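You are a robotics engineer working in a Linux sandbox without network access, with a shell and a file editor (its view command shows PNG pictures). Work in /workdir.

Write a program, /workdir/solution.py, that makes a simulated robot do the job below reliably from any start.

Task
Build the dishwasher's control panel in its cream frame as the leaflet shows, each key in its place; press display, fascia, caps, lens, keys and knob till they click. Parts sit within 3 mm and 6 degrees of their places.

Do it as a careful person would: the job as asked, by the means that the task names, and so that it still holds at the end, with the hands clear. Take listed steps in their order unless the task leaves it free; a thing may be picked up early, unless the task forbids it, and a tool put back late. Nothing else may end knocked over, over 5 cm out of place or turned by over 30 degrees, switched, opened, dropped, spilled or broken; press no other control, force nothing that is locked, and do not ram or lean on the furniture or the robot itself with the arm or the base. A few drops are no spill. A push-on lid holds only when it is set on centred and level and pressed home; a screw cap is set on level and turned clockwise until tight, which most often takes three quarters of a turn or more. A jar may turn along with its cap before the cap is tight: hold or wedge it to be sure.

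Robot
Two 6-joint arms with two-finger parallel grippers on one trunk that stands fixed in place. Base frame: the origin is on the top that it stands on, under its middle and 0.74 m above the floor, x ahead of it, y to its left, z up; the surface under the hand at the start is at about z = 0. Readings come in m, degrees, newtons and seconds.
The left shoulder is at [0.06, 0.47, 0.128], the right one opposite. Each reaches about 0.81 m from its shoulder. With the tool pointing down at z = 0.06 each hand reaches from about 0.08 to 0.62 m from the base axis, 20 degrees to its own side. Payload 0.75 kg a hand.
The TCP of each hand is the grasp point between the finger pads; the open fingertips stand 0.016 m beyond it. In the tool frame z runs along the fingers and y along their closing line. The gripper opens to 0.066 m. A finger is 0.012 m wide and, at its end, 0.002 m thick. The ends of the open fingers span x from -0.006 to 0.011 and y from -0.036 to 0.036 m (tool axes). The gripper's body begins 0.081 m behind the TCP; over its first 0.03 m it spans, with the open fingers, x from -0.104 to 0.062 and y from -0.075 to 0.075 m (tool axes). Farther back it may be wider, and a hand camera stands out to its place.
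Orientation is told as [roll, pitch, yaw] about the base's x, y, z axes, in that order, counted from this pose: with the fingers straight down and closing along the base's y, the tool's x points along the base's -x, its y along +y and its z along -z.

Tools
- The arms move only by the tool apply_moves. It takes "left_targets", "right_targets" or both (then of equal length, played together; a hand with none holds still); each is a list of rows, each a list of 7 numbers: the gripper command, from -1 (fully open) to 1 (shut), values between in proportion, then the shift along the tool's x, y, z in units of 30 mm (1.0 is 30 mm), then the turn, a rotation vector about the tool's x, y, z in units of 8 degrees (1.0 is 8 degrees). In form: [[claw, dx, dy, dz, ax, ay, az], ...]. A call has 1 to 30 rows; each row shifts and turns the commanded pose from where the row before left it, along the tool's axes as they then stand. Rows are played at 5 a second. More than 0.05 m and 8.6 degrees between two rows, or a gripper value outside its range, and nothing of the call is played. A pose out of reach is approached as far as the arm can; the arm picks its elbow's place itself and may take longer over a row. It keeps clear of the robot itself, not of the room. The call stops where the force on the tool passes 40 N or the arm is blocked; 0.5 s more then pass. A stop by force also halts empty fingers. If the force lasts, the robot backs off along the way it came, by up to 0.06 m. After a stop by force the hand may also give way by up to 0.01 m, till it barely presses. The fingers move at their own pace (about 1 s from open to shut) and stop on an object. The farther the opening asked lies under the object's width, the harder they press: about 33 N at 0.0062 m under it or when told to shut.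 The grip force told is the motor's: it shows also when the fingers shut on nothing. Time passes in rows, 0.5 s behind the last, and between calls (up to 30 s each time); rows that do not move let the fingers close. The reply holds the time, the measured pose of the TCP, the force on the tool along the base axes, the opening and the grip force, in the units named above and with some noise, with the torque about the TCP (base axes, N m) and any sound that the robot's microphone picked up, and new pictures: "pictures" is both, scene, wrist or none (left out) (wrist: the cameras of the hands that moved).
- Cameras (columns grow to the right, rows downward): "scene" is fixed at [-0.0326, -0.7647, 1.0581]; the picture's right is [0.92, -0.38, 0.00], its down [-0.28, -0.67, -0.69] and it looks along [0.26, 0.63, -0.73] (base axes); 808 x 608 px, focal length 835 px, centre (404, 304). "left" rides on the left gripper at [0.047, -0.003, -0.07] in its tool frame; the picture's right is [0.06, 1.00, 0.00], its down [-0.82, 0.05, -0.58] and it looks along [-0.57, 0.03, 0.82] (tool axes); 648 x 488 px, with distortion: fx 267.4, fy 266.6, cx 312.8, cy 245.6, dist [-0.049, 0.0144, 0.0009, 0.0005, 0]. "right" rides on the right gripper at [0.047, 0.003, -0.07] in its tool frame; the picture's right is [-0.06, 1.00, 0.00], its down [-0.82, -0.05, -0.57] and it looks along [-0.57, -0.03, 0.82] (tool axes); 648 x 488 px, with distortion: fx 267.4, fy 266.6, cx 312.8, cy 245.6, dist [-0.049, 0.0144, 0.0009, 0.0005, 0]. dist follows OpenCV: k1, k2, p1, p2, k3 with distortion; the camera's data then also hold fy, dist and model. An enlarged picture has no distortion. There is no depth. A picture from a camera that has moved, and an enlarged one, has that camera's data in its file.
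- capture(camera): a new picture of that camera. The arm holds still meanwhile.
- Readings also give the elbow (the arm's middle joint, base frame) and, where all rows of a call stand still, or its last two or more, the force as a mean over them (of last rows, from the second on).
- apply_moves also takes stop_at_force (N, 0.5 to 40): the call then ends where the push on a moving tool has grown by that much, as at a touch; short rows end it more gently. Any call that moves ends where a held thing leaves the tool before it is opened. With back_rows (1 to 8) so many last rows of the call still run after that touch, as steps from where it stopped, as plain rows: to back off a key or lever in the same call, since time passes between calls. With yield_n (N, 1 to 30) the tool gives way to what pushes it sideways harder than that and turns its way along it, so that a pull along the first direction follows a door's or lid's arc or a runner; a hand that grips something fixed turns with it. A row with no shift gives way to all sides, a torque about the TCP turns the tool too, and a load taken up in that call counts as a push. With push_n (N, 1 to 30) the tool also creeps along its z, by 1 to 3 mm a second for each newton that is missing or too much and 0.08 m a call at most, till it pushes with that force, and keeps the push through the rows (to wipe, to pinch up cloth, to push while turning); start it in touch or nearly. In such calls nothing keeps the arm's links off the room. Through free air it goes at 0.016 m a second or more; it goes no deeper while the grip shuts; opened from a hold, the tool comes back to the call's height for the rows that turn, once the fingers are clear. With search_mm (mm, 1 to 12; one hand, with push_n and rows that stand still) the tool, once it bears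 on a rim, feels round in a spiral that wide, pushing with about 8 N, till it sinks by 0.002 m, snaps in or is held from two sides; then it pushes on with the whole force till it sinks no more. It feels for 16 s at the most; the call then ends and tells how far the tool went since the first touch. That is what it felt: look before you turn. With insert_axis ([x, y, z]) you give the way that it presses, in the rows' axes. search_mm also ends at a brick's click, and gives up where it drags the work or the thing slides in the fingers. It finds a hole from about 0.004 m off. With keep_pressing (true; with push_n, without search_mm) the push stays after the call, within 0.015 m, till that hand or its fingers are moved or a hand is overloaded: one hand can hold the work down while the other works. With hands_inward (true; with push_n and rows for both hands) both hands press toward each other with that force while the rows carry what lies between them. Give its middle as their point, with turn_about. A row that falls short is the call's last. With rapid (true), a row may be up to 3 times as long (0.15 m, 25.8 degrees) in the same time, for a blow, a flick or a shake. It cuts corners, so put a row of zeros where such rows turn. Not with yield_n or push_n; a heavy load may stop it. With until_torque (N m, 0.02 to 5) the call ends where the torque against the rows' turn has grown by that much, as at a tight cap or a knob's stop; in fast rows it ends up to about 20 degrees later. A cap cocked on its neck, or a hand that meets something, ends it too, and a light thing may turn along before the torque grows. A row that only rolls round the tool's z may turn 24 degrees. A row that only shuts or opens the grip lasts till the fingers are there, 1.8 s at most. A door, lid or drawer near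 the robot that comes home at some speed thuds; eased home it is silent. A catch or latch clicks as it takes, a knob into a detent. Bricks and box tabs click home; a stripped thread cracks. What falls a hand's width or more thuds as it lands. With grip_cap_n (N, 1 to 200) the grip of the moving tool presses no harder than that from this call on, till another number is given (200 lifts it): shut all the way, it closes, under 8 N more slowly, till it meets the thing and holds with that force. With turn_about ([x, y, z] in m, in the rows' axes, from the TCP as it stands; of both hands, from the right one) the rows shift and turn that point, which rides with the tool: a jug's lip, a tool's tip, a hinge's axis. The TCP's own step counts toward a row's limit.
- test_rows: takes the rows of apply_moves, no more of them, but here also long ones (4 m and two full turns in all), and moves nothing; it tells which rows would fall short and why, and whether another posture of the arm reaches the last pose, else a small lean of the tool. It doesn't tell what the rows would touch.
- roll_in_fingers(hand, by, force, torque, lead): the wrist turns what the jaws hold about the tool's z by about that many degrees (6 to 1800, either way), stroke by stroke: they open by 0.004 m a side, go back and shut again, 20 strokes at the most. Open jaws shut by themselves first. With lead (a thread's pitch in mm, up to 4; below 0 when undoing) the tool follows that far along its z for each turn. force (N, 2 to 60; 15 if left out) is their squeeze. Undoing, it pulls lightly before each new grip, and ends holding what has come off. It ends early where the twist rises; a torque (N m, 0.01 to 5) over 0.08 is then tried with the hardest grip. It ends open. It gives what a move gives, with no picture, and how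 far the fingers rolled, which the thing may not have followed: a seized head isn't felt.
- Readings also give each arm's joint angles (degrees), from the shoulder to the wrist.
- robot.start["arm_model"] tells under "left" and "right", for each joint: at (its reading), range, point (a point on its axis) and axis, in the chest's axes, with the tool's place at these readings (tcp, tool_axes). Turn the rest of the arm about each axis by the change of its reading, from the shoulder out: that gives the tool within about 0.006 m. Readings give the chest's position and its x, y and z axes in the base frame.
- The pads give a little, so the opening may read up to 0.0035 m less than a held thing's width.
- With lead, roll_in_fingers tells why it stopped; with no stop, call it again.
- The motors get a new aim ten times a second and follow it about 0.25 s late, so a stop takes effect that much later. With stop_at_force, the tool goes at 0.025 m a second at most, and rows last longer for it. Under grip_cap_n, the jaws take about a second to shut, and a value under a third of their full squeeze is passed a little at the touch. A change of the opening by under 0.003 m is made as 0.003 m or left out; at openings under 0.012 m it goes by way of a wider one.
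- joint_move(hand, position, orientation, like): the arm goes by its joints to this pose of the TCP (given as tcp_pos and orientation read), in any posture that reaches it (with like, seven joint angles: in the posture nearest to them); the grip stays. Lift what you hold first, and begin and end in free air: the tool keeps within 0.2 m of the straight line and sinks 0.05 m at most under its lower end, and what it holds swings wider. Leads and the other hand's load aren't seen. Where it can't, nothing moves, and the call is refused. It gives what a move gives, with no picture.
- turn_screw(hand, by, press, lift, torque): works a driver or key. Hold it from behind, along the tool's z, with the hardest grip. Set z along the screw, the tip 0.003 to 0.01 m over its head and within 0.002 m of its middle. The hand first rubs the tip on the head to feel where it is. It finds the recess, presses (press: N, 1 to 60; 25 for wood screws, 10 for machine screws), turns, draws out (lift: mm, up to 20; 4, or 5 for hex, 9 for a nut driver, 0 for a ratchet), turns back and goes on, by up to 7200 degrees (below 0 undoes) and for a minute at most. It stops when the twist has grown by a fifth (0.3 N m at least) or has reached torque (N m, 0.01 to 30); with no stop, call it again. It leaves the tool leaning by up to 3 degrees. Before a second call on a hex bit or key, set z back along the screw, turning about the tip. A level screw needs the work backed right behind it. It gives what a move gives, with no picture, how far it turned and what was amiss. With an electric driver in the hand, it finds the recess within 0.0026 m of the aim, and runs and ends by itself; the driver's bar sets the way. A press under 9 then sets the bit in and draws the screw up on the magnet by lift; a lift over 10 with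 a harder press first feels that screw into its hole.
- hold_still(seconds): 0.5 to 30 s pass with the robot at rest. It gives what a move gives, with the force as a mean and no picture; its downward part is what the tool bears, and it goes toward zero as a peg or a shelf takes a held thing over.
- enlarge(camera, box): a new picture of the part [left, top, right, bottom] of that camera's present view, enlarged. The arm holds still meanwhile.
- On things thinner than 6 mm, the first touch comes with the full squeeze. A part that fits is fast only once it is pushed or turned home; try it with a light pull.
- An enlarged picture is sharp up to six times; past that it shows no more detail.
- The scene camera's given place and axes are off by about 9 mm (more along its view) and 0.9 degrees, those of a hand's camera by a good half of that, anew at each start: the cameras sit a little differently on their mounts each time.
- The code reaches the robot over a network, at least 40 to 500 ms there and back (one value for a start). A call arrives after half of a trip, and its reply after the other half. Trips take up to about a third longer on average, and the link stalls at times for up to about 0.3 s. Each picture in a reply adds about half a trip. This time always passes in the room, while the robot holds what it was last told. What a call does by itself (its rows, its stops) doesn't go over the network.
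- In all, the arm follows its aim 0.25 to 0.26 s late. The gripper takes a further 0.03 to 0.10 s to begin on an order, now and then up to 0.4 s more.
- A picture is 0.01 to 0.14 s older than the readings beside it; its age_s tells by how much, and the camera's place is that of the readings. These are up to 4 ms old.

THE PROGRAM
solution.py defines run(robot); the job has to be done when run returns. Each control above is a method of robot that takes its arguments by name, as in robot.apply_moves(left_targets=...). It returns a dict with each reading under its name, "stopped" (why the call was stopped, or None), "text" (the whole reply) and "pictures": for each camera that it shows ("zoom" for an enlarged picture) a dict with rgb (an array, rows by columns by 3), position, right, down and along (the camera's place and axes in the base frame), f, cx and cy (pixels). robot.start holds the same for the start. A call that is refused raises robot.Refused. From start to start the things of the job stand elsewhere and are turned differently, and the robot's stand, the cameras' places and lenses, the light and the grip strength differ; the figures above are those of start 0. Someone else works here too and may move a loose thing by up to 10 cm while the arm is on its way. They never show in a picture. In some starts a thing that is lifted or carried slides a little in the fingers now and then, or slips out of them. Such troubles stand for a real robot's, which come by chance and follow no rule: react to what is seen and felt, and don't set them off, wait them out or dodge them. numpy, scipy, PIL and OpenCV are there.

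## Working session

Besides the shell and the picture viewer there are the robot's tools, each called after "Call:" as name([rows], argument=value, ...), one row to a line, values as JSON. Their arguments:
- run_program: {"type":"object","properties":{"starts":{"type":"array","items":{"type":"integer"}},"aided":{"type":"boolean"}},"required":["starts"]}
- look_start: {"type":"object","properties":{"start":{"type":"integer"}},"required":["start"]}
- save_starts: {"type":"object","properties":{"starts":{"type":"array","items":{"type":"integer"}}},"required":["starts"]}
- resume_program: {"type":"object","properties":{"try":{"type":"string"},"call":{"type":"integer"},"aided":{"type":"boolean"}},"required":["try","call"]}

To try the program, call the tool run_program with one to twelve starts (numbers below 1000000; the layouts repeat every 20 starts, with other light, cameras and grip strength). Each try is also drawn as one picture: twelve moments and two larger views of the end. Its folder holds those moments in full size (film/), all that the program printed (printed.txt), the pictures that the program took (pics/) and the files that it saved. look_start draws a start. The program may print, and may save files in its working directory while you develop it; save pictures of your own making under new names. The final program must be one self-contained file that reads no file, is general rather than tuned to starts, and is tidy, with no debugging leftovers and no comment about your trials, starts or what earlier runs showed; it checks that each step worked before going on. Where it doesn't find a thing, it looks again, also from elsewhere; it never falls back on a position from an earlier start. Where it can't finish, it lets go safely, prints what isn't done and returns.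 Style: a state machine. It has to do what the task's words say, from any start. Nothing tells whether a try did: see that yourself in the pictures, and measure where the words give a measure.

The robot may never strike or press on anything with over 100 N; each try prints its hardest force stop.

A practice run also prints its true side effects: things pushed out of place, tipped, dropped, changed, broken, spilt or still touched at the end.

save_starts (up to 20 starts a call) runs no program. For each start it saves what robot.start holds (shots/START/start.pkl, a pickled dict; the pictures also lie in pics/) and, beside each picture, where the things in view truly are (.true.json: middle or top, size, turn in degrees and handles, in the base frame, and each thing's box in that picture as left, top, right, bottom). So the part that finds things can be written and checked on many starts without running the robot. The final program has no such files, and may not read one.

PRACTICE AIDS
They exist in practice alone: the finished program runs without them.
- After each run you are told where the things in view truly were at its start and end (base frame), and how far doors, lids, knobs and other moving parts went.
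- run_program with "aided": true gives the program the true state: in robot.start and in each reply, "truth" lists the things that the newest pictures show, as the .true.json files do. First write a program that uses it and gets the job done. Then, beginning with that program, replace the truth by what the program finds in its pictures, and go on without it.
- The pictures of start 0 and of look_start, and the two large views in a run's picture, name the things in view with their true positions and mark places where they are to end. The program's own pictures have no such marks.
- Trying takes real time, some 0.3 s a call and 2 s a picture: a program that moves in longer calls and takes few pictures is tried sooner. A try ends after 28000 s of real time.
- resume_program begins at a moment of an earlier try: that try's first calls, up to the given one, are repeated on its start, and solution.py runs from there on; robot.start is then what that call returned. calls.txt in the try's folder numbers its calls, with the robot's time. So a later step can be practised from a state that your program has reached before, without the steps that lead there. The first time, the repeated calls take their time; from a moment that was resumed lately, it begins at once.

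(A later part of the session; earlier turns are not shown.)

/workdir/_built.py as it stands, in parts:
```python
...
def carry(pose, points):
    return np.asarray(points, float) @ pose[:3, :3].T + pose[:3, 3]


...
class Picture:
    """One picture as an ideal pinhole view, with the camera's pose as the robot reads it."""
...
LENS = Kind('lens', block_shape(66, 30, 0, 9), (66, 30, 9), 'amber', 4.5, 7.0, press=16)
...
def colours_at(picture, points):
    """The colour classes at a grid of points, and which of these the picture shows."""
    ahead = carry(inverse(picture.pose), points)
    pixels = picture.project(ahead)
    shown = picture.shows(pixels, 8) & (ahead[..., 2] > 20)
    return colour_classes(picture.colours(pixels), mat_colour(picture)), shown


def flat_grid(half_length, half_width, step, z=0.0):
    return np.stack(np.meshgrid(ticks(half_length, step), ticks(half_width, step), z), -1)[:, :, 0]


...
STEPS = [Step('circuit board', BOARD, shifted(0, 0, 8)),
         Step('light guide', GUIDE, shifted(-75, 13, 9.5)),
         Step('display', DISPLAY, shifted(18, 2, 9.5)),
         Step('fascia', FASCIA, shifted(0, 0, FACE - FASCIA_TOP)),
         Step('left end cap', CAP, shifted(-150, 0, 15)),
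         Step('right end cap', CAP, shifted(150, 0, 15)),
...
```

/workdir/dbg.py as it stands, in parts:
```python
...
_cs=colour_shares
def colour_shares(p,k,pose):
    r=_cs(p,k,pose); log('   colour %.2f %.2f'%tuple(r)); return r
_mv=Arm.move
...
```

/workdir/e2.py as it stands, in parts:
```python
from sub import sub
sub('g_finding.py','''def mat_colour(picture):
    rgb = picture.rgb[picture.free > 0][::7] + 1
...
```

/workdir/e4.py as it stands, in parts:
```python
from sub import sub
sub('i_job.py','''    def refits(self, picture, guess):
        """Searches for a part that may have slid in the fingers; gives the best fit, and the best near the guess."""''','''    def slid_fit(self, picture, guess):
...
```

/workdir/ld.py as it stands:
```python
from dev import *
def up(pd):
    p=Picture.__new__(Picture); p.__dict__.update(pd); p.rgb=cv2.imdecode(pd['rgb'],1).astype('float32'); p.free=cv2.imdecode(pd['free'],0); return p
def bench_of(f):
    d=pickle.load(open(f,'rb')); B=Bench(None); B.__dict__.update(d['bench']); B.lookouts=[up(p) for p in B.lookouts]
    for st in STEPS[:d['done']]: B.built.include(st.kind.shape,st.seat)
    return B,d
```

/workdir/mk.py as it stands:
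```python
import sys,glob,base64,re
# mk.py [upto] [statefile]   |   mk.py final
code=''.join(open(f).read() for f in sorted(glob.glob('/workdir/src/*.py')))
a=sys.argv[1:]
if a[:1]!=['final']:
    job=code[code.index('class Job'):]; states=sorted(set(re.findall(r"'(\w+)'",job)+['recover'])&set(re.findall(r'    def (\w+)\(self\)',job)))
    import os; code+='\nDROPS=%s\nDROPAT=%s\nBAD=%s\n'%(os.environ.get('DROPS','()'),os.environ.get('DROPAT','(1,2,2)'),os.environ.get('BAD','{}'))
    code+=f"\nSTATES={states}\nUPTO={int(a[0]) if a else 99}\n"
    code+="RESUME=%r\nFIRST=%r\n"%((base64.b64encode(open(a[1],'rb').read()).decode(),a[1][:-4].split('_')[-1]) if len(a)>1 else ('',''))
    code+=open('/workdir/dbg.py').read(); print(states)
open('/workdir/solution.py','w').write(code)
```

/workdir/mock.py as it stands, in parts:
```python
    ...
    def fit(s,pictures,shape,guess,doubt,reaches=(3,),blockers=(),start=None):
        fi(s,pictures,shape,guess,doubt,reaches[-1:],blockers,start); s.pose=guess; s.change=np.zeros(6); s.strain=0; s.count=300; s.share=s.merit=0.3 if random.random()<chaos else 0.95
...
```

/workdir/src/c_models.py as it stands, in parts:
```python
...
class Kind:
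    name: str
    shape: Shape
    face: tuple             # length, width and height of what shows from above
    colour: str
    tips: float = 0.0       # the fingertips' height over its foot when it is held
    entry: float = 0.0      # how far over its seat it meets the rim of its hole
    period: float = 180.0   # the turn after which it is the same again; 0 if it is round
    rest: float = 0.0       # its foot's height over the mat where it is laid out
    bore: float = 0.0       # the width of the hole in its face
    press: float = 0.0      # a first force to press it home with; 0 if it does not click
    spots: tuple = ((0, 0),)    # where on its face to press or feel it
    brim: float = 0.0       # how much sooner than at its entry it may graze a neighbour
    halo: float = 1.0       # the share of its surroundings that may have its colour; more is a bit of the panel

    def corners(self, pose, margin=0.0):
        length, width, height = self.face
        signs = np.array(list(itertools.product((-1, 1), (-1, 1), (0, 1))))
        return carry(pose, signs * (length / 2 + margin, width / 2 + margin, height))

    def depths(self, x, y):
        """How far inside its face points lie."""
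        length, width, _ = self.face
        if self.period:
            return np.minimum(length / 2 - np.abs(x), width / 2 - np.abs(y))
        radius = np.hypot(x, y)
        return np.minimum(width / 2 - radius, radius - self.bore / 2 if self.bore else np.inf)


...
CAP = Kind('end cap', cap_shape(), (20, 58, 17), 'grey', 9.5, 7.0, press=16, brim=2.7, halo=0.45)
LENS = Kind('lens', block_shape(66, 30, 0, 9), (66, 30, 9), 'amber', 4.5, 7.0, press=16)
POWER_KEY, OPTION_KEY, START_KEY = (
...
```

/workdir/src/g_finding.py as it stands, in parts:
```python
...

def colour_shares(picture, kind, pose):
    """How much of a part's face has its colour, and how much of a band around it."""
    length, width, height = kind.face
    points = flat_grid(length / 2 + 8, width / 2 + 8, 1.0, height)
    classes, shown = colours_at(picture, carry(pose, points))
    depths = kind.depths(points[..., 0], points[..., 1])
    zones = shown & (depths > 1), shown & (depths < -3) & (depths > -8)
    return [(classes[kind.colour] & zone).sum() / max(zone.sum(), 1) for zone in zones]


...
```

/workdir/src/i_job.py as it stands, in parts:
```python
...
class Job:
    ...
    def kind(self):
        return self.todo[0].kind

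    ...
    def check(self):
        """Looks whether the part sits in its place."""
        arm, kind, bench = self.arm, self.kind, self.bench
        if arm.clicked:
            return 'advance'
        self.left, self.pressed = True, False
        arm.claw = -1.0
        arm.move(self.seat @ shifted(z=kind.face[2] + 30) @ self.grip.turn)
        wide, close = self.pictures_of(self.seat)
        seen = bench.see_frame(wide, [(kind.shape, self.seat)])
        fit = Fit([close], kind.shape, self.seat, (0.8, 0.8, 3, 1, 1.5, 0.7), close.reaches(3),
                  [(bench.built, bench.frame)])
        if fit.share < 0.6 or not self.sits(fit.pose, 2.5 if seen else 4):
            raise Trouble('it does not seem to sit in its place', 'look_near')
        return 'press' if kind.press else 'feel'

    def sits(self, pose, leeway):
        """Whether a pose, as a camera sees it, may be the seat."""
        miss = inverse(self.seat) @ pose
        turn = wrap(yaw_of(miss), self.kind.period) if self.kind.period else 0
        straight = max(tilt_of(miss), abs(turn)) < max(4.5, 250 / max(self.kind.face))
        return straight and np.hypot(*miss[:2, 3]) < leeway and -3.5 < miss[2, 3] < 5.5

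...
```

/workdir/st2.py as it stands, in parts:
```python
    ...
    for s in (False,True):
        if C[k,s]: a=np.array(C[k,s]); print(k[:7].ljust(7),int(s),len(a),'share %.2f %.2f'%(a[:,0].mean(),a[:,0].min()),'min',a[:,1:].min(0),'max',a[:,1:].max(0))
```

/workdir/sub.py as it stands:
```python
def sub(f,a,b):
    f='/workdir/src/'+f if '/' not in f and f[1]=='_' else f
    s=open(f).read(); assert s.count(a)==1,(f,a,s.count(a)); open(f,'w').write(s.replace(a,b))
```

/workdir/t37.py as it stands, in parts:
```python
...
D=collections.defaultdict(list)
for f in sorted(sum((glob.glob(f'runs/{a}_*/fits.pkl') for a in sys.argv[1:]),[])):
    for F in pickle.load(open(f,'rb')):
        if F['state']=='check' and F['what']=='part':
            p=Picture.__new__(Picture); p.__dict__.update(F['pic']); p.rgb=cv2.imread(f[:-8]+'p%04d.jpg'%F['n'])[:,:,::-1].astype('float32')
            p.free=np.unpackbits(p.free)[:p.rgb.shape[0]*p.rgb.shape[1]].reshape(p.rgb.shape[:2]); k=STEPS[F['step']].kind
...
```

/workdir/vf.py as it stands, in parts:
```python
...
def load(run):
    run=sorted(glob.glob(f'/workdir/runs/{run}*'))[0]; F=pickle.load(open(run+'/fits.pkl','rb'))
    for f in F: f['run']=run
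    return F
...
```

View /workdir/v/a.png

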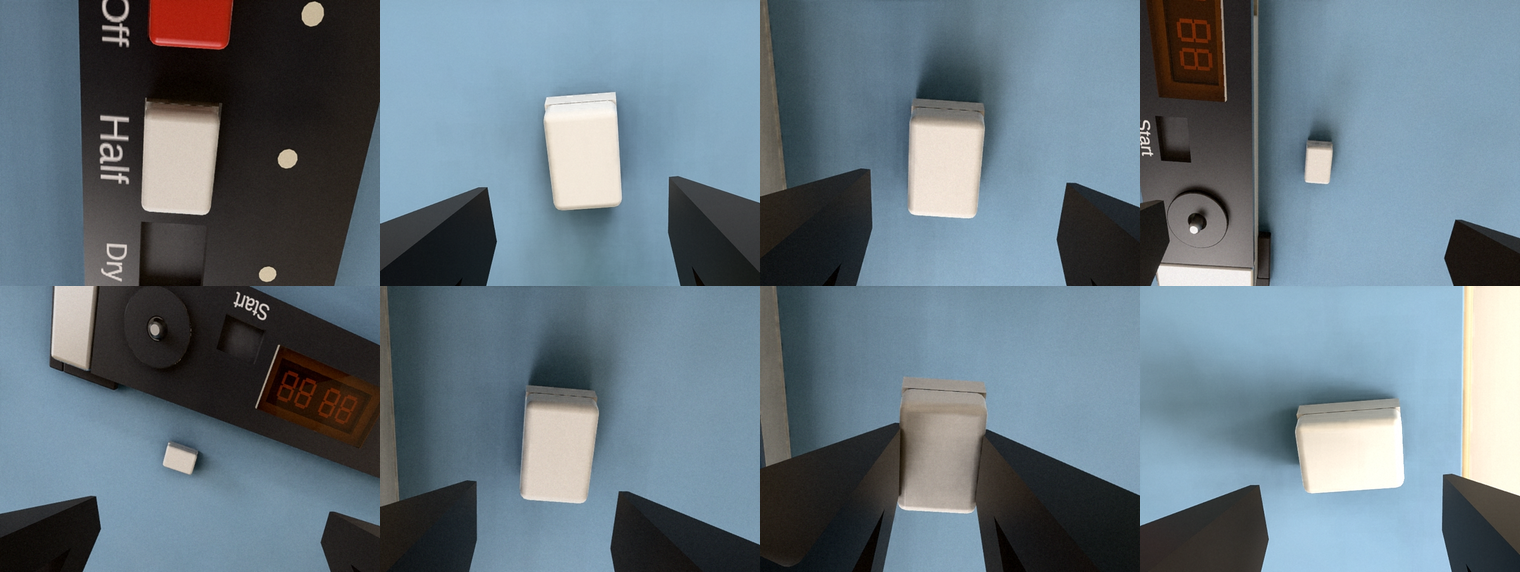

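```bash
cd /workdir; cat > t38.py <<'E'
from ld import *
for f in sorted(sum((glob.glob(f'runs/{a}_*/fits.pkl') for a in sys.argv[1:]),[])):
    for F in pickle.load(open(f,'rb')):
        k=STEPS[F['step']].kind
        if F['state']=='check' and F['what']=='part' and k is LENS:
            p=Picture.__new__(Picture); p.__dict__.update(F['pic']); p.rgb=cv2.imread(f[:-8]+'p%04d.jpg'%F['n'])[:,:,::-1].astype('float32')
            p.free=np.unpackbits(p.free)[:p.rgb.shape[0]*p.rgb.shape[1]].reshape(p.rgb.shape[:2])
            pts=flat_grid(31,13,1.0,9); c,sh=colours_at(p,carry(F['pose'],pts))
            print(f[5:16].replace('start',''),F['n'],'share %.2f'%F['share'],{n:round(float(c[n][sh].mean()),2) for n in('amber','red','grey','blue')},'either %.2f'%(c['amber']|c['red'])[sh].mean())
E
python3 t38.py 020 021 024 025
```

```text
021_20 352 share 1.00 {'amber': 0.12, 'red': 0.74, 'grey': 0.15, 'blue': 0.0} either 0.85
021_21 272 share 0.99 {'amber': 0.13, 'red': 0.66, 'grey': 0.21, 'blue': 0.0} either 0.79
021_22 398 share 0.98 {'amber': 0.09, 'red': 0.72, 'grey': 0.19, 'blue': 0.0} either 0.81
021_24 302 share 0.99 {'amber': 0.15, 'red': 0.73, 'grey': 0.13, 'blue': 0.0} either 0.87
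021_25 325 share 0.98 {'amber': 0.12, 'red': 0.72, 'grey': 0.16, 'blue': 0.0} either 0.84
021_26 299 share 1.00 {'amber': 0.08, 'red': 0.61, 'grey': 0.31, 'blue': 0.0} either 0.69
021_27 276 share 0.97 {'amber': 0.08, 'red': 0.73, 'grey': 0.19, 'blue': 0.0} either 0.81
021_28 300 share 1.00 {'amber': 0.17, 'red': 0.73, 'grey': 0.1, 'blue': 0.0} either 0.90
024_29 315 share 0.96 {'amber': 0.09, 'red': 0.86, 'grey': 0.05, 'blue': 0.0} either 0.95
024_30 285 share 0.99 {'amber': 0.18, 'red': 0.8, 'grey': 0.01, 'blue': 0.0} either 0.99
024_31 291 share 1.00 {'amber': 0.1, 'red': 0.69, 'grey': 0.21, 'blue': 0.0} either 0.79
024_32 311 share 0.99 {'amber': 0.16, 'red': 0.68, 'grey': 0.16, 'blue': 0.0} either 0.84
024_33 309 share 0.99 {'amber': 0.06, 'red': 0.79, 'grey': 0.16, 'blue': 0.0} either 0.84
024_34 299 share 0.89 {'amber': 0.11, 'red': 0.74, 'grey': 0.15, 'blue': 0.0} either 0.85
024_35 288 share 0.78 {'amber': 0.27, 'red': 0.68, 'grey': 0.05, 'blue': 0.0} either 0.95
024_36 288 share 1.00 {'amber': 0.11, 'red': 0.77, 'grey': 0.12, 'blue': 0.0} either 0.88
024_37 295 share 0.91 {'amber': 0.12, 'red': 0.69, 'grey': 0.2, 'blue': 0.0} either 0.80
024_38 295 share 1.00 {'amber': 0.12, 'red': 0.7, 'grey': 0.18, 'blue': 0.0} either 0.82
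024_39 298 share 1.00 {'amber': 0.07, 'red': 0.72, 'grey': 0.22, 'blue': 0.0} either 0.78
024_43 307 share 1.00 {'amber': 0.13, 'red': 0.72, 'grey': 0.15, 'blue': 0.0} either 0.85
025_44 422 share 0.95 {'amber': 0.39, 'red': 0.02, 'grey': 0.59, 'blue': 0.0} either 0.41
025_44 466 share 0.96 {'amber': 0.41, 'red': 0.54, 'grey': 0.04, 'blue': 0.0} either 0.96
025_44 506 share 0.98 {'amber': 0.32, 'red': 0.52, 'grey': 0.16, 'blue': 0.0} either 0.84
025_45 338 share 0.92 {'amber': 0.32, 'red': 0.0, 'grey': 0.67, 'blue': 0.0} either 0.33
025_45 400 share 0.99 {'amber': 0.18, 'red': 0.62, 'grey': 0.21, 'blue': 0.0} either 0.79
025_47 368 share 0.89 {'amber': 0.29, 'red': 0.03, 'grey': 0.68, 'blue': 0.0} either 0.32
```

```bash
cd /workdir && python3 - <<'E'
from sub import sub
sub('g_finding.py','def colour_shares(picture, kind, pose):','def colour_shares(picture, kind, pose, seated=False):')
sub('g_finding.py','''    return [(classes[kind.colour] & zone).sum() / max(zone.sum(), 1) for zone in zones]
''','''    coloured = classes[kind.tint or kind.colour] | (classes[kind.colour] & (not seated))
    return [(coloured & zone).sum() / max(zone.sum(), 1) for zone in zones]
''')
sub('c_models.py','''    halo: float''','''    tint: str = ''          # its colour over the dark panel, if that shows through it
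    halo: float''')
sub('c_models.py',"'amber', 4.5, 7.0, press=16)","'amber', 4.5, 7.0, press=16, tint='red')")
sub('i_job.py','''        if fit.share < 0.6 or not self.sits(fit.pose, 2.5 if seen else 4):
''','''        inside, _ = colour_shares(close, kind, fit.pose, seated=True)
        if fit.share < 0.6 or inside < 0.3 or not self.sits(fit.pose, 2.5 if seen else 4):
''')
sub('/workdir/dbg.py','''def colour_shares(p,k,pose):
    r=_cs(p,k,pose);''','''def colour_shares(p,k,pose,**kw):
    r=_cs(p,k,pose,**kw);''')
E
python3 t33.py -1 025_start44 025_start47 2>&1 | grep lens; python3 mk.py 14 >/dev/null; python3 mock.py 0 0 2>&1 | tail -3; grep -n colour_shares mock.py mockx.py
```

```text
ok    025_44/0436 lens true [17. 63.  5.] y-1 t180 now [17. 63.  3.] y-0 t0 n311 s0.91 m0.89 c1.00/0.00 4s
ok    025_44/0479 lens true [18.  2. 30.] y-0 t180 now [17.  2. 28.] y-0 t1 n175 s0.93 m0.90 c1.00/0.00 17s
ok    025_44/0523 lens true [18.  3. 30.] y-0 t180 now [18.  2. 27.] y-0 t1 n135 s0.97 m0.94 c1.00/0.00 4s
ok    025_44/0541 lens true [17. 79.  5.] y2 t0 now [20. 75.  3.] y2 t1 n478 s0.97 m0.96 c1.00/0.00 3s
ok    025_47/0387 lens true [17. 53.  5.] y8 t180 now [17. 53.  2.] y8 t0 n395 s0.85 m0.83 c1.00/0.00 3s
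ok    025_47/0402 lens true [17. 53.  5.] y8 t180 now [16. 52.  3.] y8 t1 n365 s0.91 m0.89 c1.00/0.00 3s
ok    025_47/0408 lens true [17. 53.  5.] y8 t180 now [16. 53.  3.] y8 t1 n434 s0.90 m0.88 c1.00/0.00 3s
ok    025_47/0414 lens true [17. 53.  5.] y8 t180 now [16. 53.  2.] y8 t1 n457 s0.91 m0.90 c1.00/0.00 3s
ok    025_47/0420 lens true [17. 53.  5.] y8 t180 now [16. 53.  2.] y8 t1 n432 s0.95 m0.92 c1.00/0.00 3s
ok    025_47/0426 lens true [17. 53.  5.] y8 t180 now [16. 53.  3.] y8 t0 n439 s0.89 m0.86 c1.00/0.00 3s
ok    025_47/0432 lens true [17. 53.  5.] y8 t180 now [17. 53.  3.] y8 t0 n455 s0.89 m0.87 c1.00/0.00 4s
    inside, _ = colour_shares(close, kind, fit.pose, seated=True)
                ~~~~~~~~~~~~~^^^^^^^^^^^^^^^^^^^^^^^^^^^^^^^^^^^^
TypeError: main.<locals>.<lambda>() got an unexpected keyword argument 'seated'
mock.py:29:    cs=S.colour_shares; S.colour_shares=lambda *a:(cs(*a),(0.9,0.1))[1]
```

```bash
cd /workdir && sed -i 's/S.colour_shares=lambda \*a:(cs(\*a),(0.9,0.1))\[1\]/S.colour_shares=lambda *a,**k:(cs(*a,**k),(0.9,0.1))[1]/' mock.py && python3 mock.py 0 0 2>&1 | tail -3; python3 mk.py 14; grep -n "^DROPS\|^BAD" solution.py
```

```text
The panel is built.
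layout 0 clock 799 calls 514
['advance', 'align', 'approach', 'bring', 'check', 'feel', 'find', 'give_up', 'grasp', 'insert', 'look_near', 'park', 'press', 'recover', 'search', 'set_down', 'survey']
1740:DROPS=()
1742:BAD={}
```

Call:
run_program(starts=[203,205,209,211], aided=true)

```text
start 203: the program ran to its end; ended at 1004 s after 604 calls; force stops 0; side effects: none; picture: runs/027_start203/film.png
truly, at the start (base frame, m): circuit board middle [0.408, 0.255, 0.05], turned -90.0 degrees; light guide middle [0.323, 0.38, 0.028], turned -90.0 degrees; dial ring middle [0.485, -0.165, 0.025], turned -90.0 degrees; display module middle [0.323, 0.27, 0.028], turned -90.0 degrees; panel fascia middle [0.408, -0.185, 0.032], turned -90.0 degrees; end cap middle [0.408, 0.43, 0.031], turned -90.0 degrees; end cap middle [0.408, -0.36, 0.031], turned -90.0 degrees; display lens middle [0.481, 0.335, 0.027], turned -90.0 degrees; power key middle [0.323, -0.32, 0.029], turned -90.0 degrees; option key middle [0.323, -0.17, 0.029], turned -90.0 degrees; option key middle [0.323, -0.27, 0.029], turned -90.0 degrees; option key middle [0.323, -0.37, 0.029], turned -90.0 degrees; start key middle [0.323, -0.22, 0.029], turned -90.0 degrees; programme knob middle [0.485, -0.255, 0.031], turned -90.0 degrees; panel frame middle [0.278, 0.035, 0.033], turned -90.0 degrees; panel kit board middle [0.363, 0.035, 0.016], turned -90.0 degrees
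truly, at the end (base frame, m): circuit board middle [0.278, 0.035, 0.05], turned -90.0 degrees; dial ring middle [0.278, -0.076, 0.057], turned -90.0 degrees; panel fascia middle [0.278, 0.034, 0.049], turned -90.0 degrees; end cap middle [0.278, 0.185, 0.046], turned -90.0 degrees; end cap middle [0.278, -0.116, 0.046], turned -90.0 degrees; display lens middle [0.28, 0.016, 0.052], turned -90.0 degrees; power key middle [0.269, 0.153, 0.054], turned -90.0 degrees; option key middle [0.269, 0.122, 0.054], turned -90.0 degrees; option key middle [0.269, 0.096, 0.054], turned -90.0 degrees; option key middle [0.269, 0.07, 0.054], turned -90.0 degrees; start key middle [0.269, -0.036, 0.054], turned -90.0 degrees; programme knob middle [0.279, -0.075, 0.07], turned -90.0 degrees
fascia: the part is not where it was seen
lens: stopped in row 13 (left hand): the held thing left the tool
dial ring: it may have slid in the fingers
The panel is built.

start 205: the program ran to its end; ended at 1223 s after 627 calls; force stops 0; side effects: none; picture: runs/027_start205/film.png
truly, at the start (base frame, m): circuit board middle [0.408, 0.305, 0.05], turned -90.0 degrees; light guide middle [0.323, 0.43, 0.028], turned -90.0 degrees; dial ring middle [0.485, -0.115, 0.025], turned -90.0 degrees; display module middle [0.323, 0.32, 0.028], turned -90.0 degrees; panel fascia middle [0.408, -0.135, 0.032], turned -90.0 degrees; end cap middle [0.408, 0.48, 0.031], turned -90.0 degrees; end cap middle [0.408, -0.31, 0.031], turned -90.0 degrees; display lens middle [0.481, 0.385, 0.027], turned -90.0 degrees; power key middle [0.323, -0.27, 0.029], turned -90.0 degrees; option key middle [0.323, -0.12, 0.029], turned -90.0 degrees; option key middle [0.323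, -0.22, 0.029], turned -90.0 degrees; option key middle [0.323, -0.32, 0.029], turned -90.0 degrees; start key middle [0.323, -0.17, 0.029], turned -90.0 degrees; programme knob middle [0.485, -0.205, 0.031], turned -90.0 degrees; panel frame middle [0.278, 0.085, 0.033], turned -90.0 degrees; panel kit board middle [0.363, 0.085, 0.016], turned -90.0 degrees
truly, at the end (base frame, m): circuit board middle [0.278, 0.084, 0.05], turned -90.0 degrees; dial ring middle [0.277, -0.026, 0.057], turned -90.0 degrees; panel fascia middle [0.278, 0.085, 0.049], turned -90.0 degrees; end cap middle [0.278, 0.235, 0.046], turned -90.0 degrees; end cap middle [0.278, -0.066, 0.046], turned -90.0 degrees; display lens middle [0.28, 0.067, 0.052], turned -90.0 degrees; power key middle [0.269, 0.204, 0.054], turned -90.0 degrees; option key middle [0.269, 0.173, 0.054], turned -91.0 degrees; option key middle [0.269, 0.147, 0.054], turned -90.0 degrees; option key middle [0.269, 0.121, 0.054], turned -90.0 degrees; start key middle [0.269, 0.015, 0.054], turned -90.0 degrees; programme knob middle [0.277, -0.026, 0.07], turned -90.0 degrees; panel frame middle [0.278, 0.085, 0.033], turned -90.0 degrees; panel kit board middle [0.363, 0.085, 0.016], turned -90.0 degrees
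left end cap: the part is not where it was seen
The panel is built.

start 209: the program ran to its end; ended at 1011 s after 605 calls; force stops 0; side effects: none; picture: runs/027_start209/film.png
truly, at the start (base frame, m): circuit board middle [0.408, 0.255, 0.05], turned -90.0 degrees; light guide middle [0.323, 0.38, 0.028], turned -90.0 degrees; dial ring middle [0.485, -0.165, 0.025], turned -90.0 degrees; display module middle [0.323, 0.27, 0.028], turned -90.0 degrees; panel fascia middle [0.408, -0.185, 0.032], turned -90.0 degrees; end cap middle [0.408, 0.43, 0.031], turned -90.0 degrees; end cap middle [0.408, -0.36, 0.031], turned -90.0 degrees; display lens middle [0.481, 0.335, 0.027], turned -90.0 degrees; power key middle [0.323, -0.32, 0.029], turned -90.0 degrees; option key middle [0.323, -0.17, 0.029], turned -90.0 degrees; option key middle [0.323, -0.27, 0.029], turned -90.0 degrees; option key middle [0.323, -0.37, 0.029], turned -90.0 degrees; start key middle [0.323, -0.22, 0.029], turned -90.0 degrees; programme knob middle [0.485, -0.255, 0.031], turned -90.0 degrees; panel frame middle [0.278, 0.035, 0.033], turned -90.0 degrees; panel kit board middle [0.363, 0.035, 0.016], turned -90.0 degrees
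truly, at the end (base frame, m): circuit board middle [0.277, 0.033, 0.05], turned -90.0 degrees; dial ring middle [0.277, -0.076, 0.057], turned -89.0 degrees; panel fascia middle [0.277, 0.034, 0.049], turned -90.0 degrees; end cap middle [0.277, 0.184, 0.046], turned -90.0 degrees; end cap middle [0.278, -0.116, 0.046], turned -90.0 degrees; display lens middle [0.28, 0.016, 0.052], turned -90.0 degrees; power key middle [0.268, 0.153, 0.054], turned -90.0 degrees; option key middle [0.268, 0.122, 0.054], turned -90.0 degrees; option key middle [0.268, 0.096, 0.054], turned -90.0 degrees; option key middle [0.268, 0.07, 0.054], turned -90.0 degrees; start key middle [0.269, -0.036, 0.054], turned -90.0 degrees; programme knob middle [0.277, -0.077, 0.07], turned -90.0 degrees
fascia: the part is not where it was seen
The panel is built.

start 211: the program ran to its end; ended at 923 s after 596 calls; force stops 1, the hardest at 40 N; side effects: none; picture: runs/027_start211/film.png
truly, at the start (base frame, m): circuit board middle [0.408, 0.205, 0.05], turned -90.0 degrees; light guide middle [0.323, 0.33, 0.028], turned -90.0 degrees; dial ring middle [0.485, -0.215, 0.025], turned -90.0 degrees; display module middle [0.323, 0.22, 0.028], turned -90.0 degrees; panel fascia middle [0.408, -0.235, 0.032], turned -90.0 degrees; end cap middle [0.408, 0.38, 0.031], turned -90.0 degrees; end cap middle [0.408, -0.41, 0.031], turned -90.0 degrees; display lens middle [0.481, 0.285, 0.027], turned -90.0 degrees; power key middle [0.323, -0.37, 0.029], turned -90.0 degrees; option key middle [0.323, -0.22, 0.029], turned -90.0 degrees; option key middle [0.323, -0.32, 0.029], turned -90.0 degrees; option key middle [0.323, -0.42, 0.029], turned -90.0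 degrees; start key middle [0.323, -0.27, 0.029], turned -90.0 degrees; programme knob middle [0.485, -0.305, 0.031], turned -90.0 degrees; panel frame middle [0.278, -0.015, 0.033], turned -90.0 degrees; panel kit board middle [0.363, -0.015, 0.016], turned -90.0 degrees
truly, at the end (base frame, m): circuit board middle [0.278, -0.015, 0.05], turned -90.0 degrees; dial ring middle [0.278, -0.126, 0.057], turned -90.0 degrees; panel fascia middle [0.278, -0.016, 0.049], turned -90.0 degrees; end cap middle [0.278, 0.135, 0.046], turned -89.0 degrees; end cap middle [0.278, -0.166, 0.046], turned -90.0 degrees; display lens middle [0.28, -0.034, 0.052], turned -90.0 degrees; power key middle [0.269, 0.103, 0.054], turned -90.0 degrees; option key middle [0.269, 0.072, 0.054], turned -90.0 degrees; option key middle [0.269, 0.046, 0.054], turned -90.0 degrees; option key middle [0.269, 0.02, 0.054], turned -90.0 degrees; start key middle [0.269, -0.086, 0.054], turned -90.0 degrees; programme knob middle [0.278, -0.125, 0.07], turned -90.0 degrees
light guide: it may have slid in the fingers
lens: the part is not where it was seen
lens: it did not click
The panel is built.
```

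```bash
cd /workdir && awk '/FIND lens/,/FIND On/' runs/027_start211/log.txt | cut -c1-190 | head -90
```

```text
[255 419s] FIND lens right
[255 419s] APPROACH lens right
[259 431s]    LOST [-254.  167.    5.] yaw -1 tilt 0
[259 431s]    fit part p259 n=220 share=0.20 moved [ 2.26 -0.44  0.44 -0.01 -0.02 -1.15] strain 0.9
[259 431s]    fit part p259 n=233 share=0.16 moved [ 0.84 -0.74 -0.25 -0.   -0.01  1.48] strain 0.6
[259 431s]    fit part p259 n=233 share=0.16 moved [ 0.31  0.42 -0.19 -0.   -0.02 -3.51] strain 1.2
[259 431s]    colour 0.00 0.02
[259 431s] PRINT lens: the part is not where it was seen
[259 431s] LOOK_NEAR lens left
[266 439s]    fit built p265 n=0 share=0.00 moved [0. 0. 0. 0. 0. 0.] strain 0.0
[266 439s]    colour 0.99 0.00
[266 439s]    colour 0.99 0.00
[266 439s]    colour 0.99 0.00
[266 439s]    colour 0.99 0.00
[266 439s]    colour 0.43 0.15
[266 439s]    colour 0.98 0.00
[266 439s]    colour 0.00 0.00
[266 439s]    colour 0.00 0.00
[266 439s]    colour 0.93 0.00
[266 439s]    colour 0.00 0.00
[266 439s]    HUNT (array([-252.85,  167.43,    6.24]), 'yaw -1 tilt 1') 3s
[266 439s] APPROACH lens left
[268 447s]    fit part p268 n=229 share=1.00 moved [ 0.33  0.04 -0.49 -0.1  -0.59  0.05] strain 0.4
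[268 447s]    fit part p268 n=229 share=1.00 moved [ 0.34 -0.77 -0.49 -0.09 -0.59 -2.52] strain 1.0
[268 447s]    fit part p268 n=229 share=1.00 moved [ 0.33 -0.75 -0.49 -0.08 -0.6   2.62] strain 1.0
[268 447s]    colour 1.00 0.00
[268 447s] GRASP lens left
[272 453s] BRING lens left
[274 458s]    TRUE -3.0 61.0 foot 20.0 top 30.0 yaw -0.0 tilt 1
[275 458s]    TRUE -3.0 61.0 foot 20.0 top 30.0 yaw -0.0 tilt 1
[275 458s]    fit part p275 n=192 share=0.85 moved [-0.29 -0.01  0.17 -0.2   0.12  0.01] strain 0.3
[275 458s]    fit part p275 n=192 share=0.85 moved [-0.3  -0.01  0.18 -0.17  0.12  0.01] strain 0.2
[275 458s]    fit part p275 n=192 share=0.85 moved [-0.3  -0.01  0.18 -0.18  0.12  0.01] strain 0.2
[275 458s]    fit part p275 n=192 share=0.85 moved [-0.3  -0.01  0.18 -0.18  0.12  0.01] strain 0.2
[275 458s]    fit part p275 n=194 share=0.64 moved [ 2.49  0.25 -1.11  0.4   2.52  0.46] strain 1.2
[275 458s]    fit part p275 n=192 share=0.85 moved [-0.3  -0.01  0.18 -0.17  0.12  0.01] strain 0.2
[275 458s]    fit part p275 n=192 share=0.43 moved [ 0.88 -0.46  2.13 -0.31 -5.14 -1.14] strain 2.3
[275 458s]    fit part p275 n=193 share=0.65 moved [ 2.49  0.25 -1.1   0.39  2.54  0.45] strain 1.2
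[275 458s]    fit part p275 n=192 share=0.57 moved [-2.24 -0.07  1.09 -0.31 -1.46 -0.05] strain 0.7
[275 458s]    fit part p275 n=193 share=0.54 moved [ 2.45  0.14 -1.05  0.14  2.6   0.26] strain 1.0
[275 458s]    fit part p275 n=192 share=0.43 moved [ 0.93 -0.45  2.12 -0.31 -5.25 -1.16] strain 2.4
[275 458s]    fit part p275 n=192 share=0.57 moved [-2.24 -0.07  1.09 -0.31 -1.46 -0.05] strain 0.7
[275 458s]    fit built p274 n=396 share=0.87 moved [ 0.3  -0.25  0.3   0.04 -0.31  0.05] strain 0.7
[275 458s]    EST [-2.29 60.63 20.4  -0.07  1.32 -0.1 ] held [-0.33 -0.01  0.93 -0.08  0.1   0.01]
[276 460s] ALIGN lens left
[277 460s]    TRUE -1.0 1.0 foot 20.0 top 29.0 yaw -0.0 tilt 0
[278 460s]    TRUE -1.0 1.0 foot 20.0 top 29.0 yaw -0.0 tilt 0
[278 460s]    fit part p278 n=192 share=0.93 moved [-0.14 -0.01  0.14 -0.05  0.03 -0.01] strain 0.6
[278 460s]    fit built p277 n=381 share=0.91 moved [ 0.09 -0.17 -0.07 -0.04  0.05 -0.2 ] strain 1.2
[278 460s]    EST [-0.49  0.94 20.12  0.1   0.14  0.3 ] held [-0.47 -0.02  1.07 -0.13  0.12  0.01]
[279 462s]    play 4  [-0.49  0.05 14.28  0.02 -0.17  0.09] F [-2.3  3.3 -1.4] open 29
[280 462s]    TRUE -1.0 0.0 foot 14.0 top 23.0 yaw -0.0 tilt 0
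[281 462s]    TRUE -1.0 0.0 foot 14.0 top 23.0 yaw -0.0 tilt 0
[281 462s]    fit part p281 n=192 share=0.81 moved [0.03 0.01 0.02 0.07 0.06 0.02] strain 0.3
[281 462s]    fit part p281 n=192 share=0.81 moved [0.02 0.03 0.04 0.16 0.1  0.02] strain 0.2
[281 462s]    fit part p281 n=192 share=0.81 moved [0.02 0.03 0.04 0.15 0.1  0.03] strain 0.2
[281 462s]    fit part p281 n=192 share=0.81 moved [0.02 0.03 0.04 0.16 0.1  0.02] strain 0.2
[281 462s]    fit part p281 n=192 share=0.79 moved [ 0.34 -0.21  0.85 -0.78 -1.5  -0.29] strain 1.1
[281 462s]    fit part p281 n=192 share=0.60 moved [-2.97 -0.29 -5.91 -0.33 12.6  -0.2 ] strain 3.8
[281 462s]    fit part p281 n=193 share=0.60 moved [ 0.38 -0.12  1.74 -0.42 -2.8  -0.13] strain 1.0
[281 462s]    fit part p281 n=194 share=0.66 moved [ 2.81  0.33 -1.2   0.82  2.64  0.56] strain 1.6
[281 462s]    fit part p281 n=193 share=0.61 moved [ 0.38 -0.12  1.72 -0.44 -2.77 -0.14] strain 1.0
[281 462s]    fit part p281 n=192 share=0.61 moved [-3.02 -0.31 -5.83 -0.35 12.65 -0.21] strain 3.8
[281 462s]    fit part p281 n=180 share=0.46 moved [-0.39 -0.44 -3.31  1.22 -9.41  1.46] strain 3.6
[281 462s]    fit part p281 n=194 share=0.66 moved [ 2.81  0.33 -1.2   0.82  2.64  0.56] strain 1.6
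[281 462s]    fit built p280 n=371 share=0.89 moved [ 0.02  0.09  0.19 -0.06 -0.    0.04] strain 0.5
[281 462s]    EST [-0.48 -0.08 14.12  0.15 -0.11  0.06] held [-0.44 -0.    1.09 -0.06  0.18  0.02]
[282 464s]    play 4  [-0.08  0.04 11.24  0.06 -0.11  0.07] F [-0.3  1.7  0.2] open 29
[283 466s]    play 4  [-0.8  -0.08  7.92 -0.03  0.19  0.06] F [-0.7  4.2 -0.9] open 29
[284 467s]    play 4  [ 0.81  0.23  9.76 -0.05 -0.11  0.16] F [-2.1  5.7 -0.8] open 29
[285 468s]    play 4  [-0.57 -0.29  9.14 -0.02  0.17 -0.35] F [-2.4  5.4 -2.4] open 29
[285 468s] INSERT lens left
[286 470s]    play 7  [ 2.55  0.72  5.06  0.25 -0.7   0.21] F [ 0.8 -3.2  5.5] open 29
[287 476s]    play 26  [-0.09 -0.02  4.05  0.07 -0.21  0.06] F [-0.8  0.9  4.5] open 29
[288 478s]    play 5  [ 1.29  0.5   4.44  0.26 -0.51  0.11] F [-1.1  1.   1.7] open 29
[289 479s]    play 1  [ 2.77  0.78  4.45  0.35 -0.81  0.14] F [ 2.3 -5.7  0.4] open 29
[290 480s]    play 2  [ 2.04  1.66  4.74  0.35 -0.71  0.23] F [ 0.9  2.4 -1.9] open 35
[291 482s]    play 5  [ 1.98  1.74 13.21  0.38 -0.79  0.36] F [ 1.6 -2.1 -2.1] open 35
[291 482s] CHECK lens left
[293 483s]    TRUE 2.0 0.0 foot 1.0 top 16.0 yaw -0.0 tilt 6
[294 483s]    TRUE 2.0 0.0 foot 1.0 top 16.0 yaw -0.0 tilt 6
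[294 483s]    fit built p293 n=459 share=0.92 moved [ 0.25 -0.36 -0.12  0.02  0.03 -0.11] strain 1.1
[294 483s]    fit part p294 n=188 share=0.81 moved [ 1.01  0.31  4.01  0.14 -3.7   0.24] strain 3.1
[294 483s]    colour 0.64 0.00
[294 483s] PRESS lens left
[295 485s]    play 4  [ 3.55 -0.06 17.33 -0.13  0.18  0.  ] F [-1.5  4.5 -1.5] open 0
[296 486s]    play 4  [ 6.82  0.11 10.31  0.26 -0.42 -0.01] F [ 1.9 -4.   1.1] open 0
[297 488s]    play 4  [ 4.21 -1.24  9.32 -0.12  0.19 -0.11] F [ 0.3 -2.   0.2] open 0
[298 489s]    play 5  [ 5.93 -0.22  4.92  0.08 -0.21 -0.  ] F [ 0.9 -3.5  8.9] open 0
[299 490s]    play 3  [ 5.96 -0.16  4.71  0.18 -0.31  0.03] F [-2.9  6.5 10.4] open 0
```

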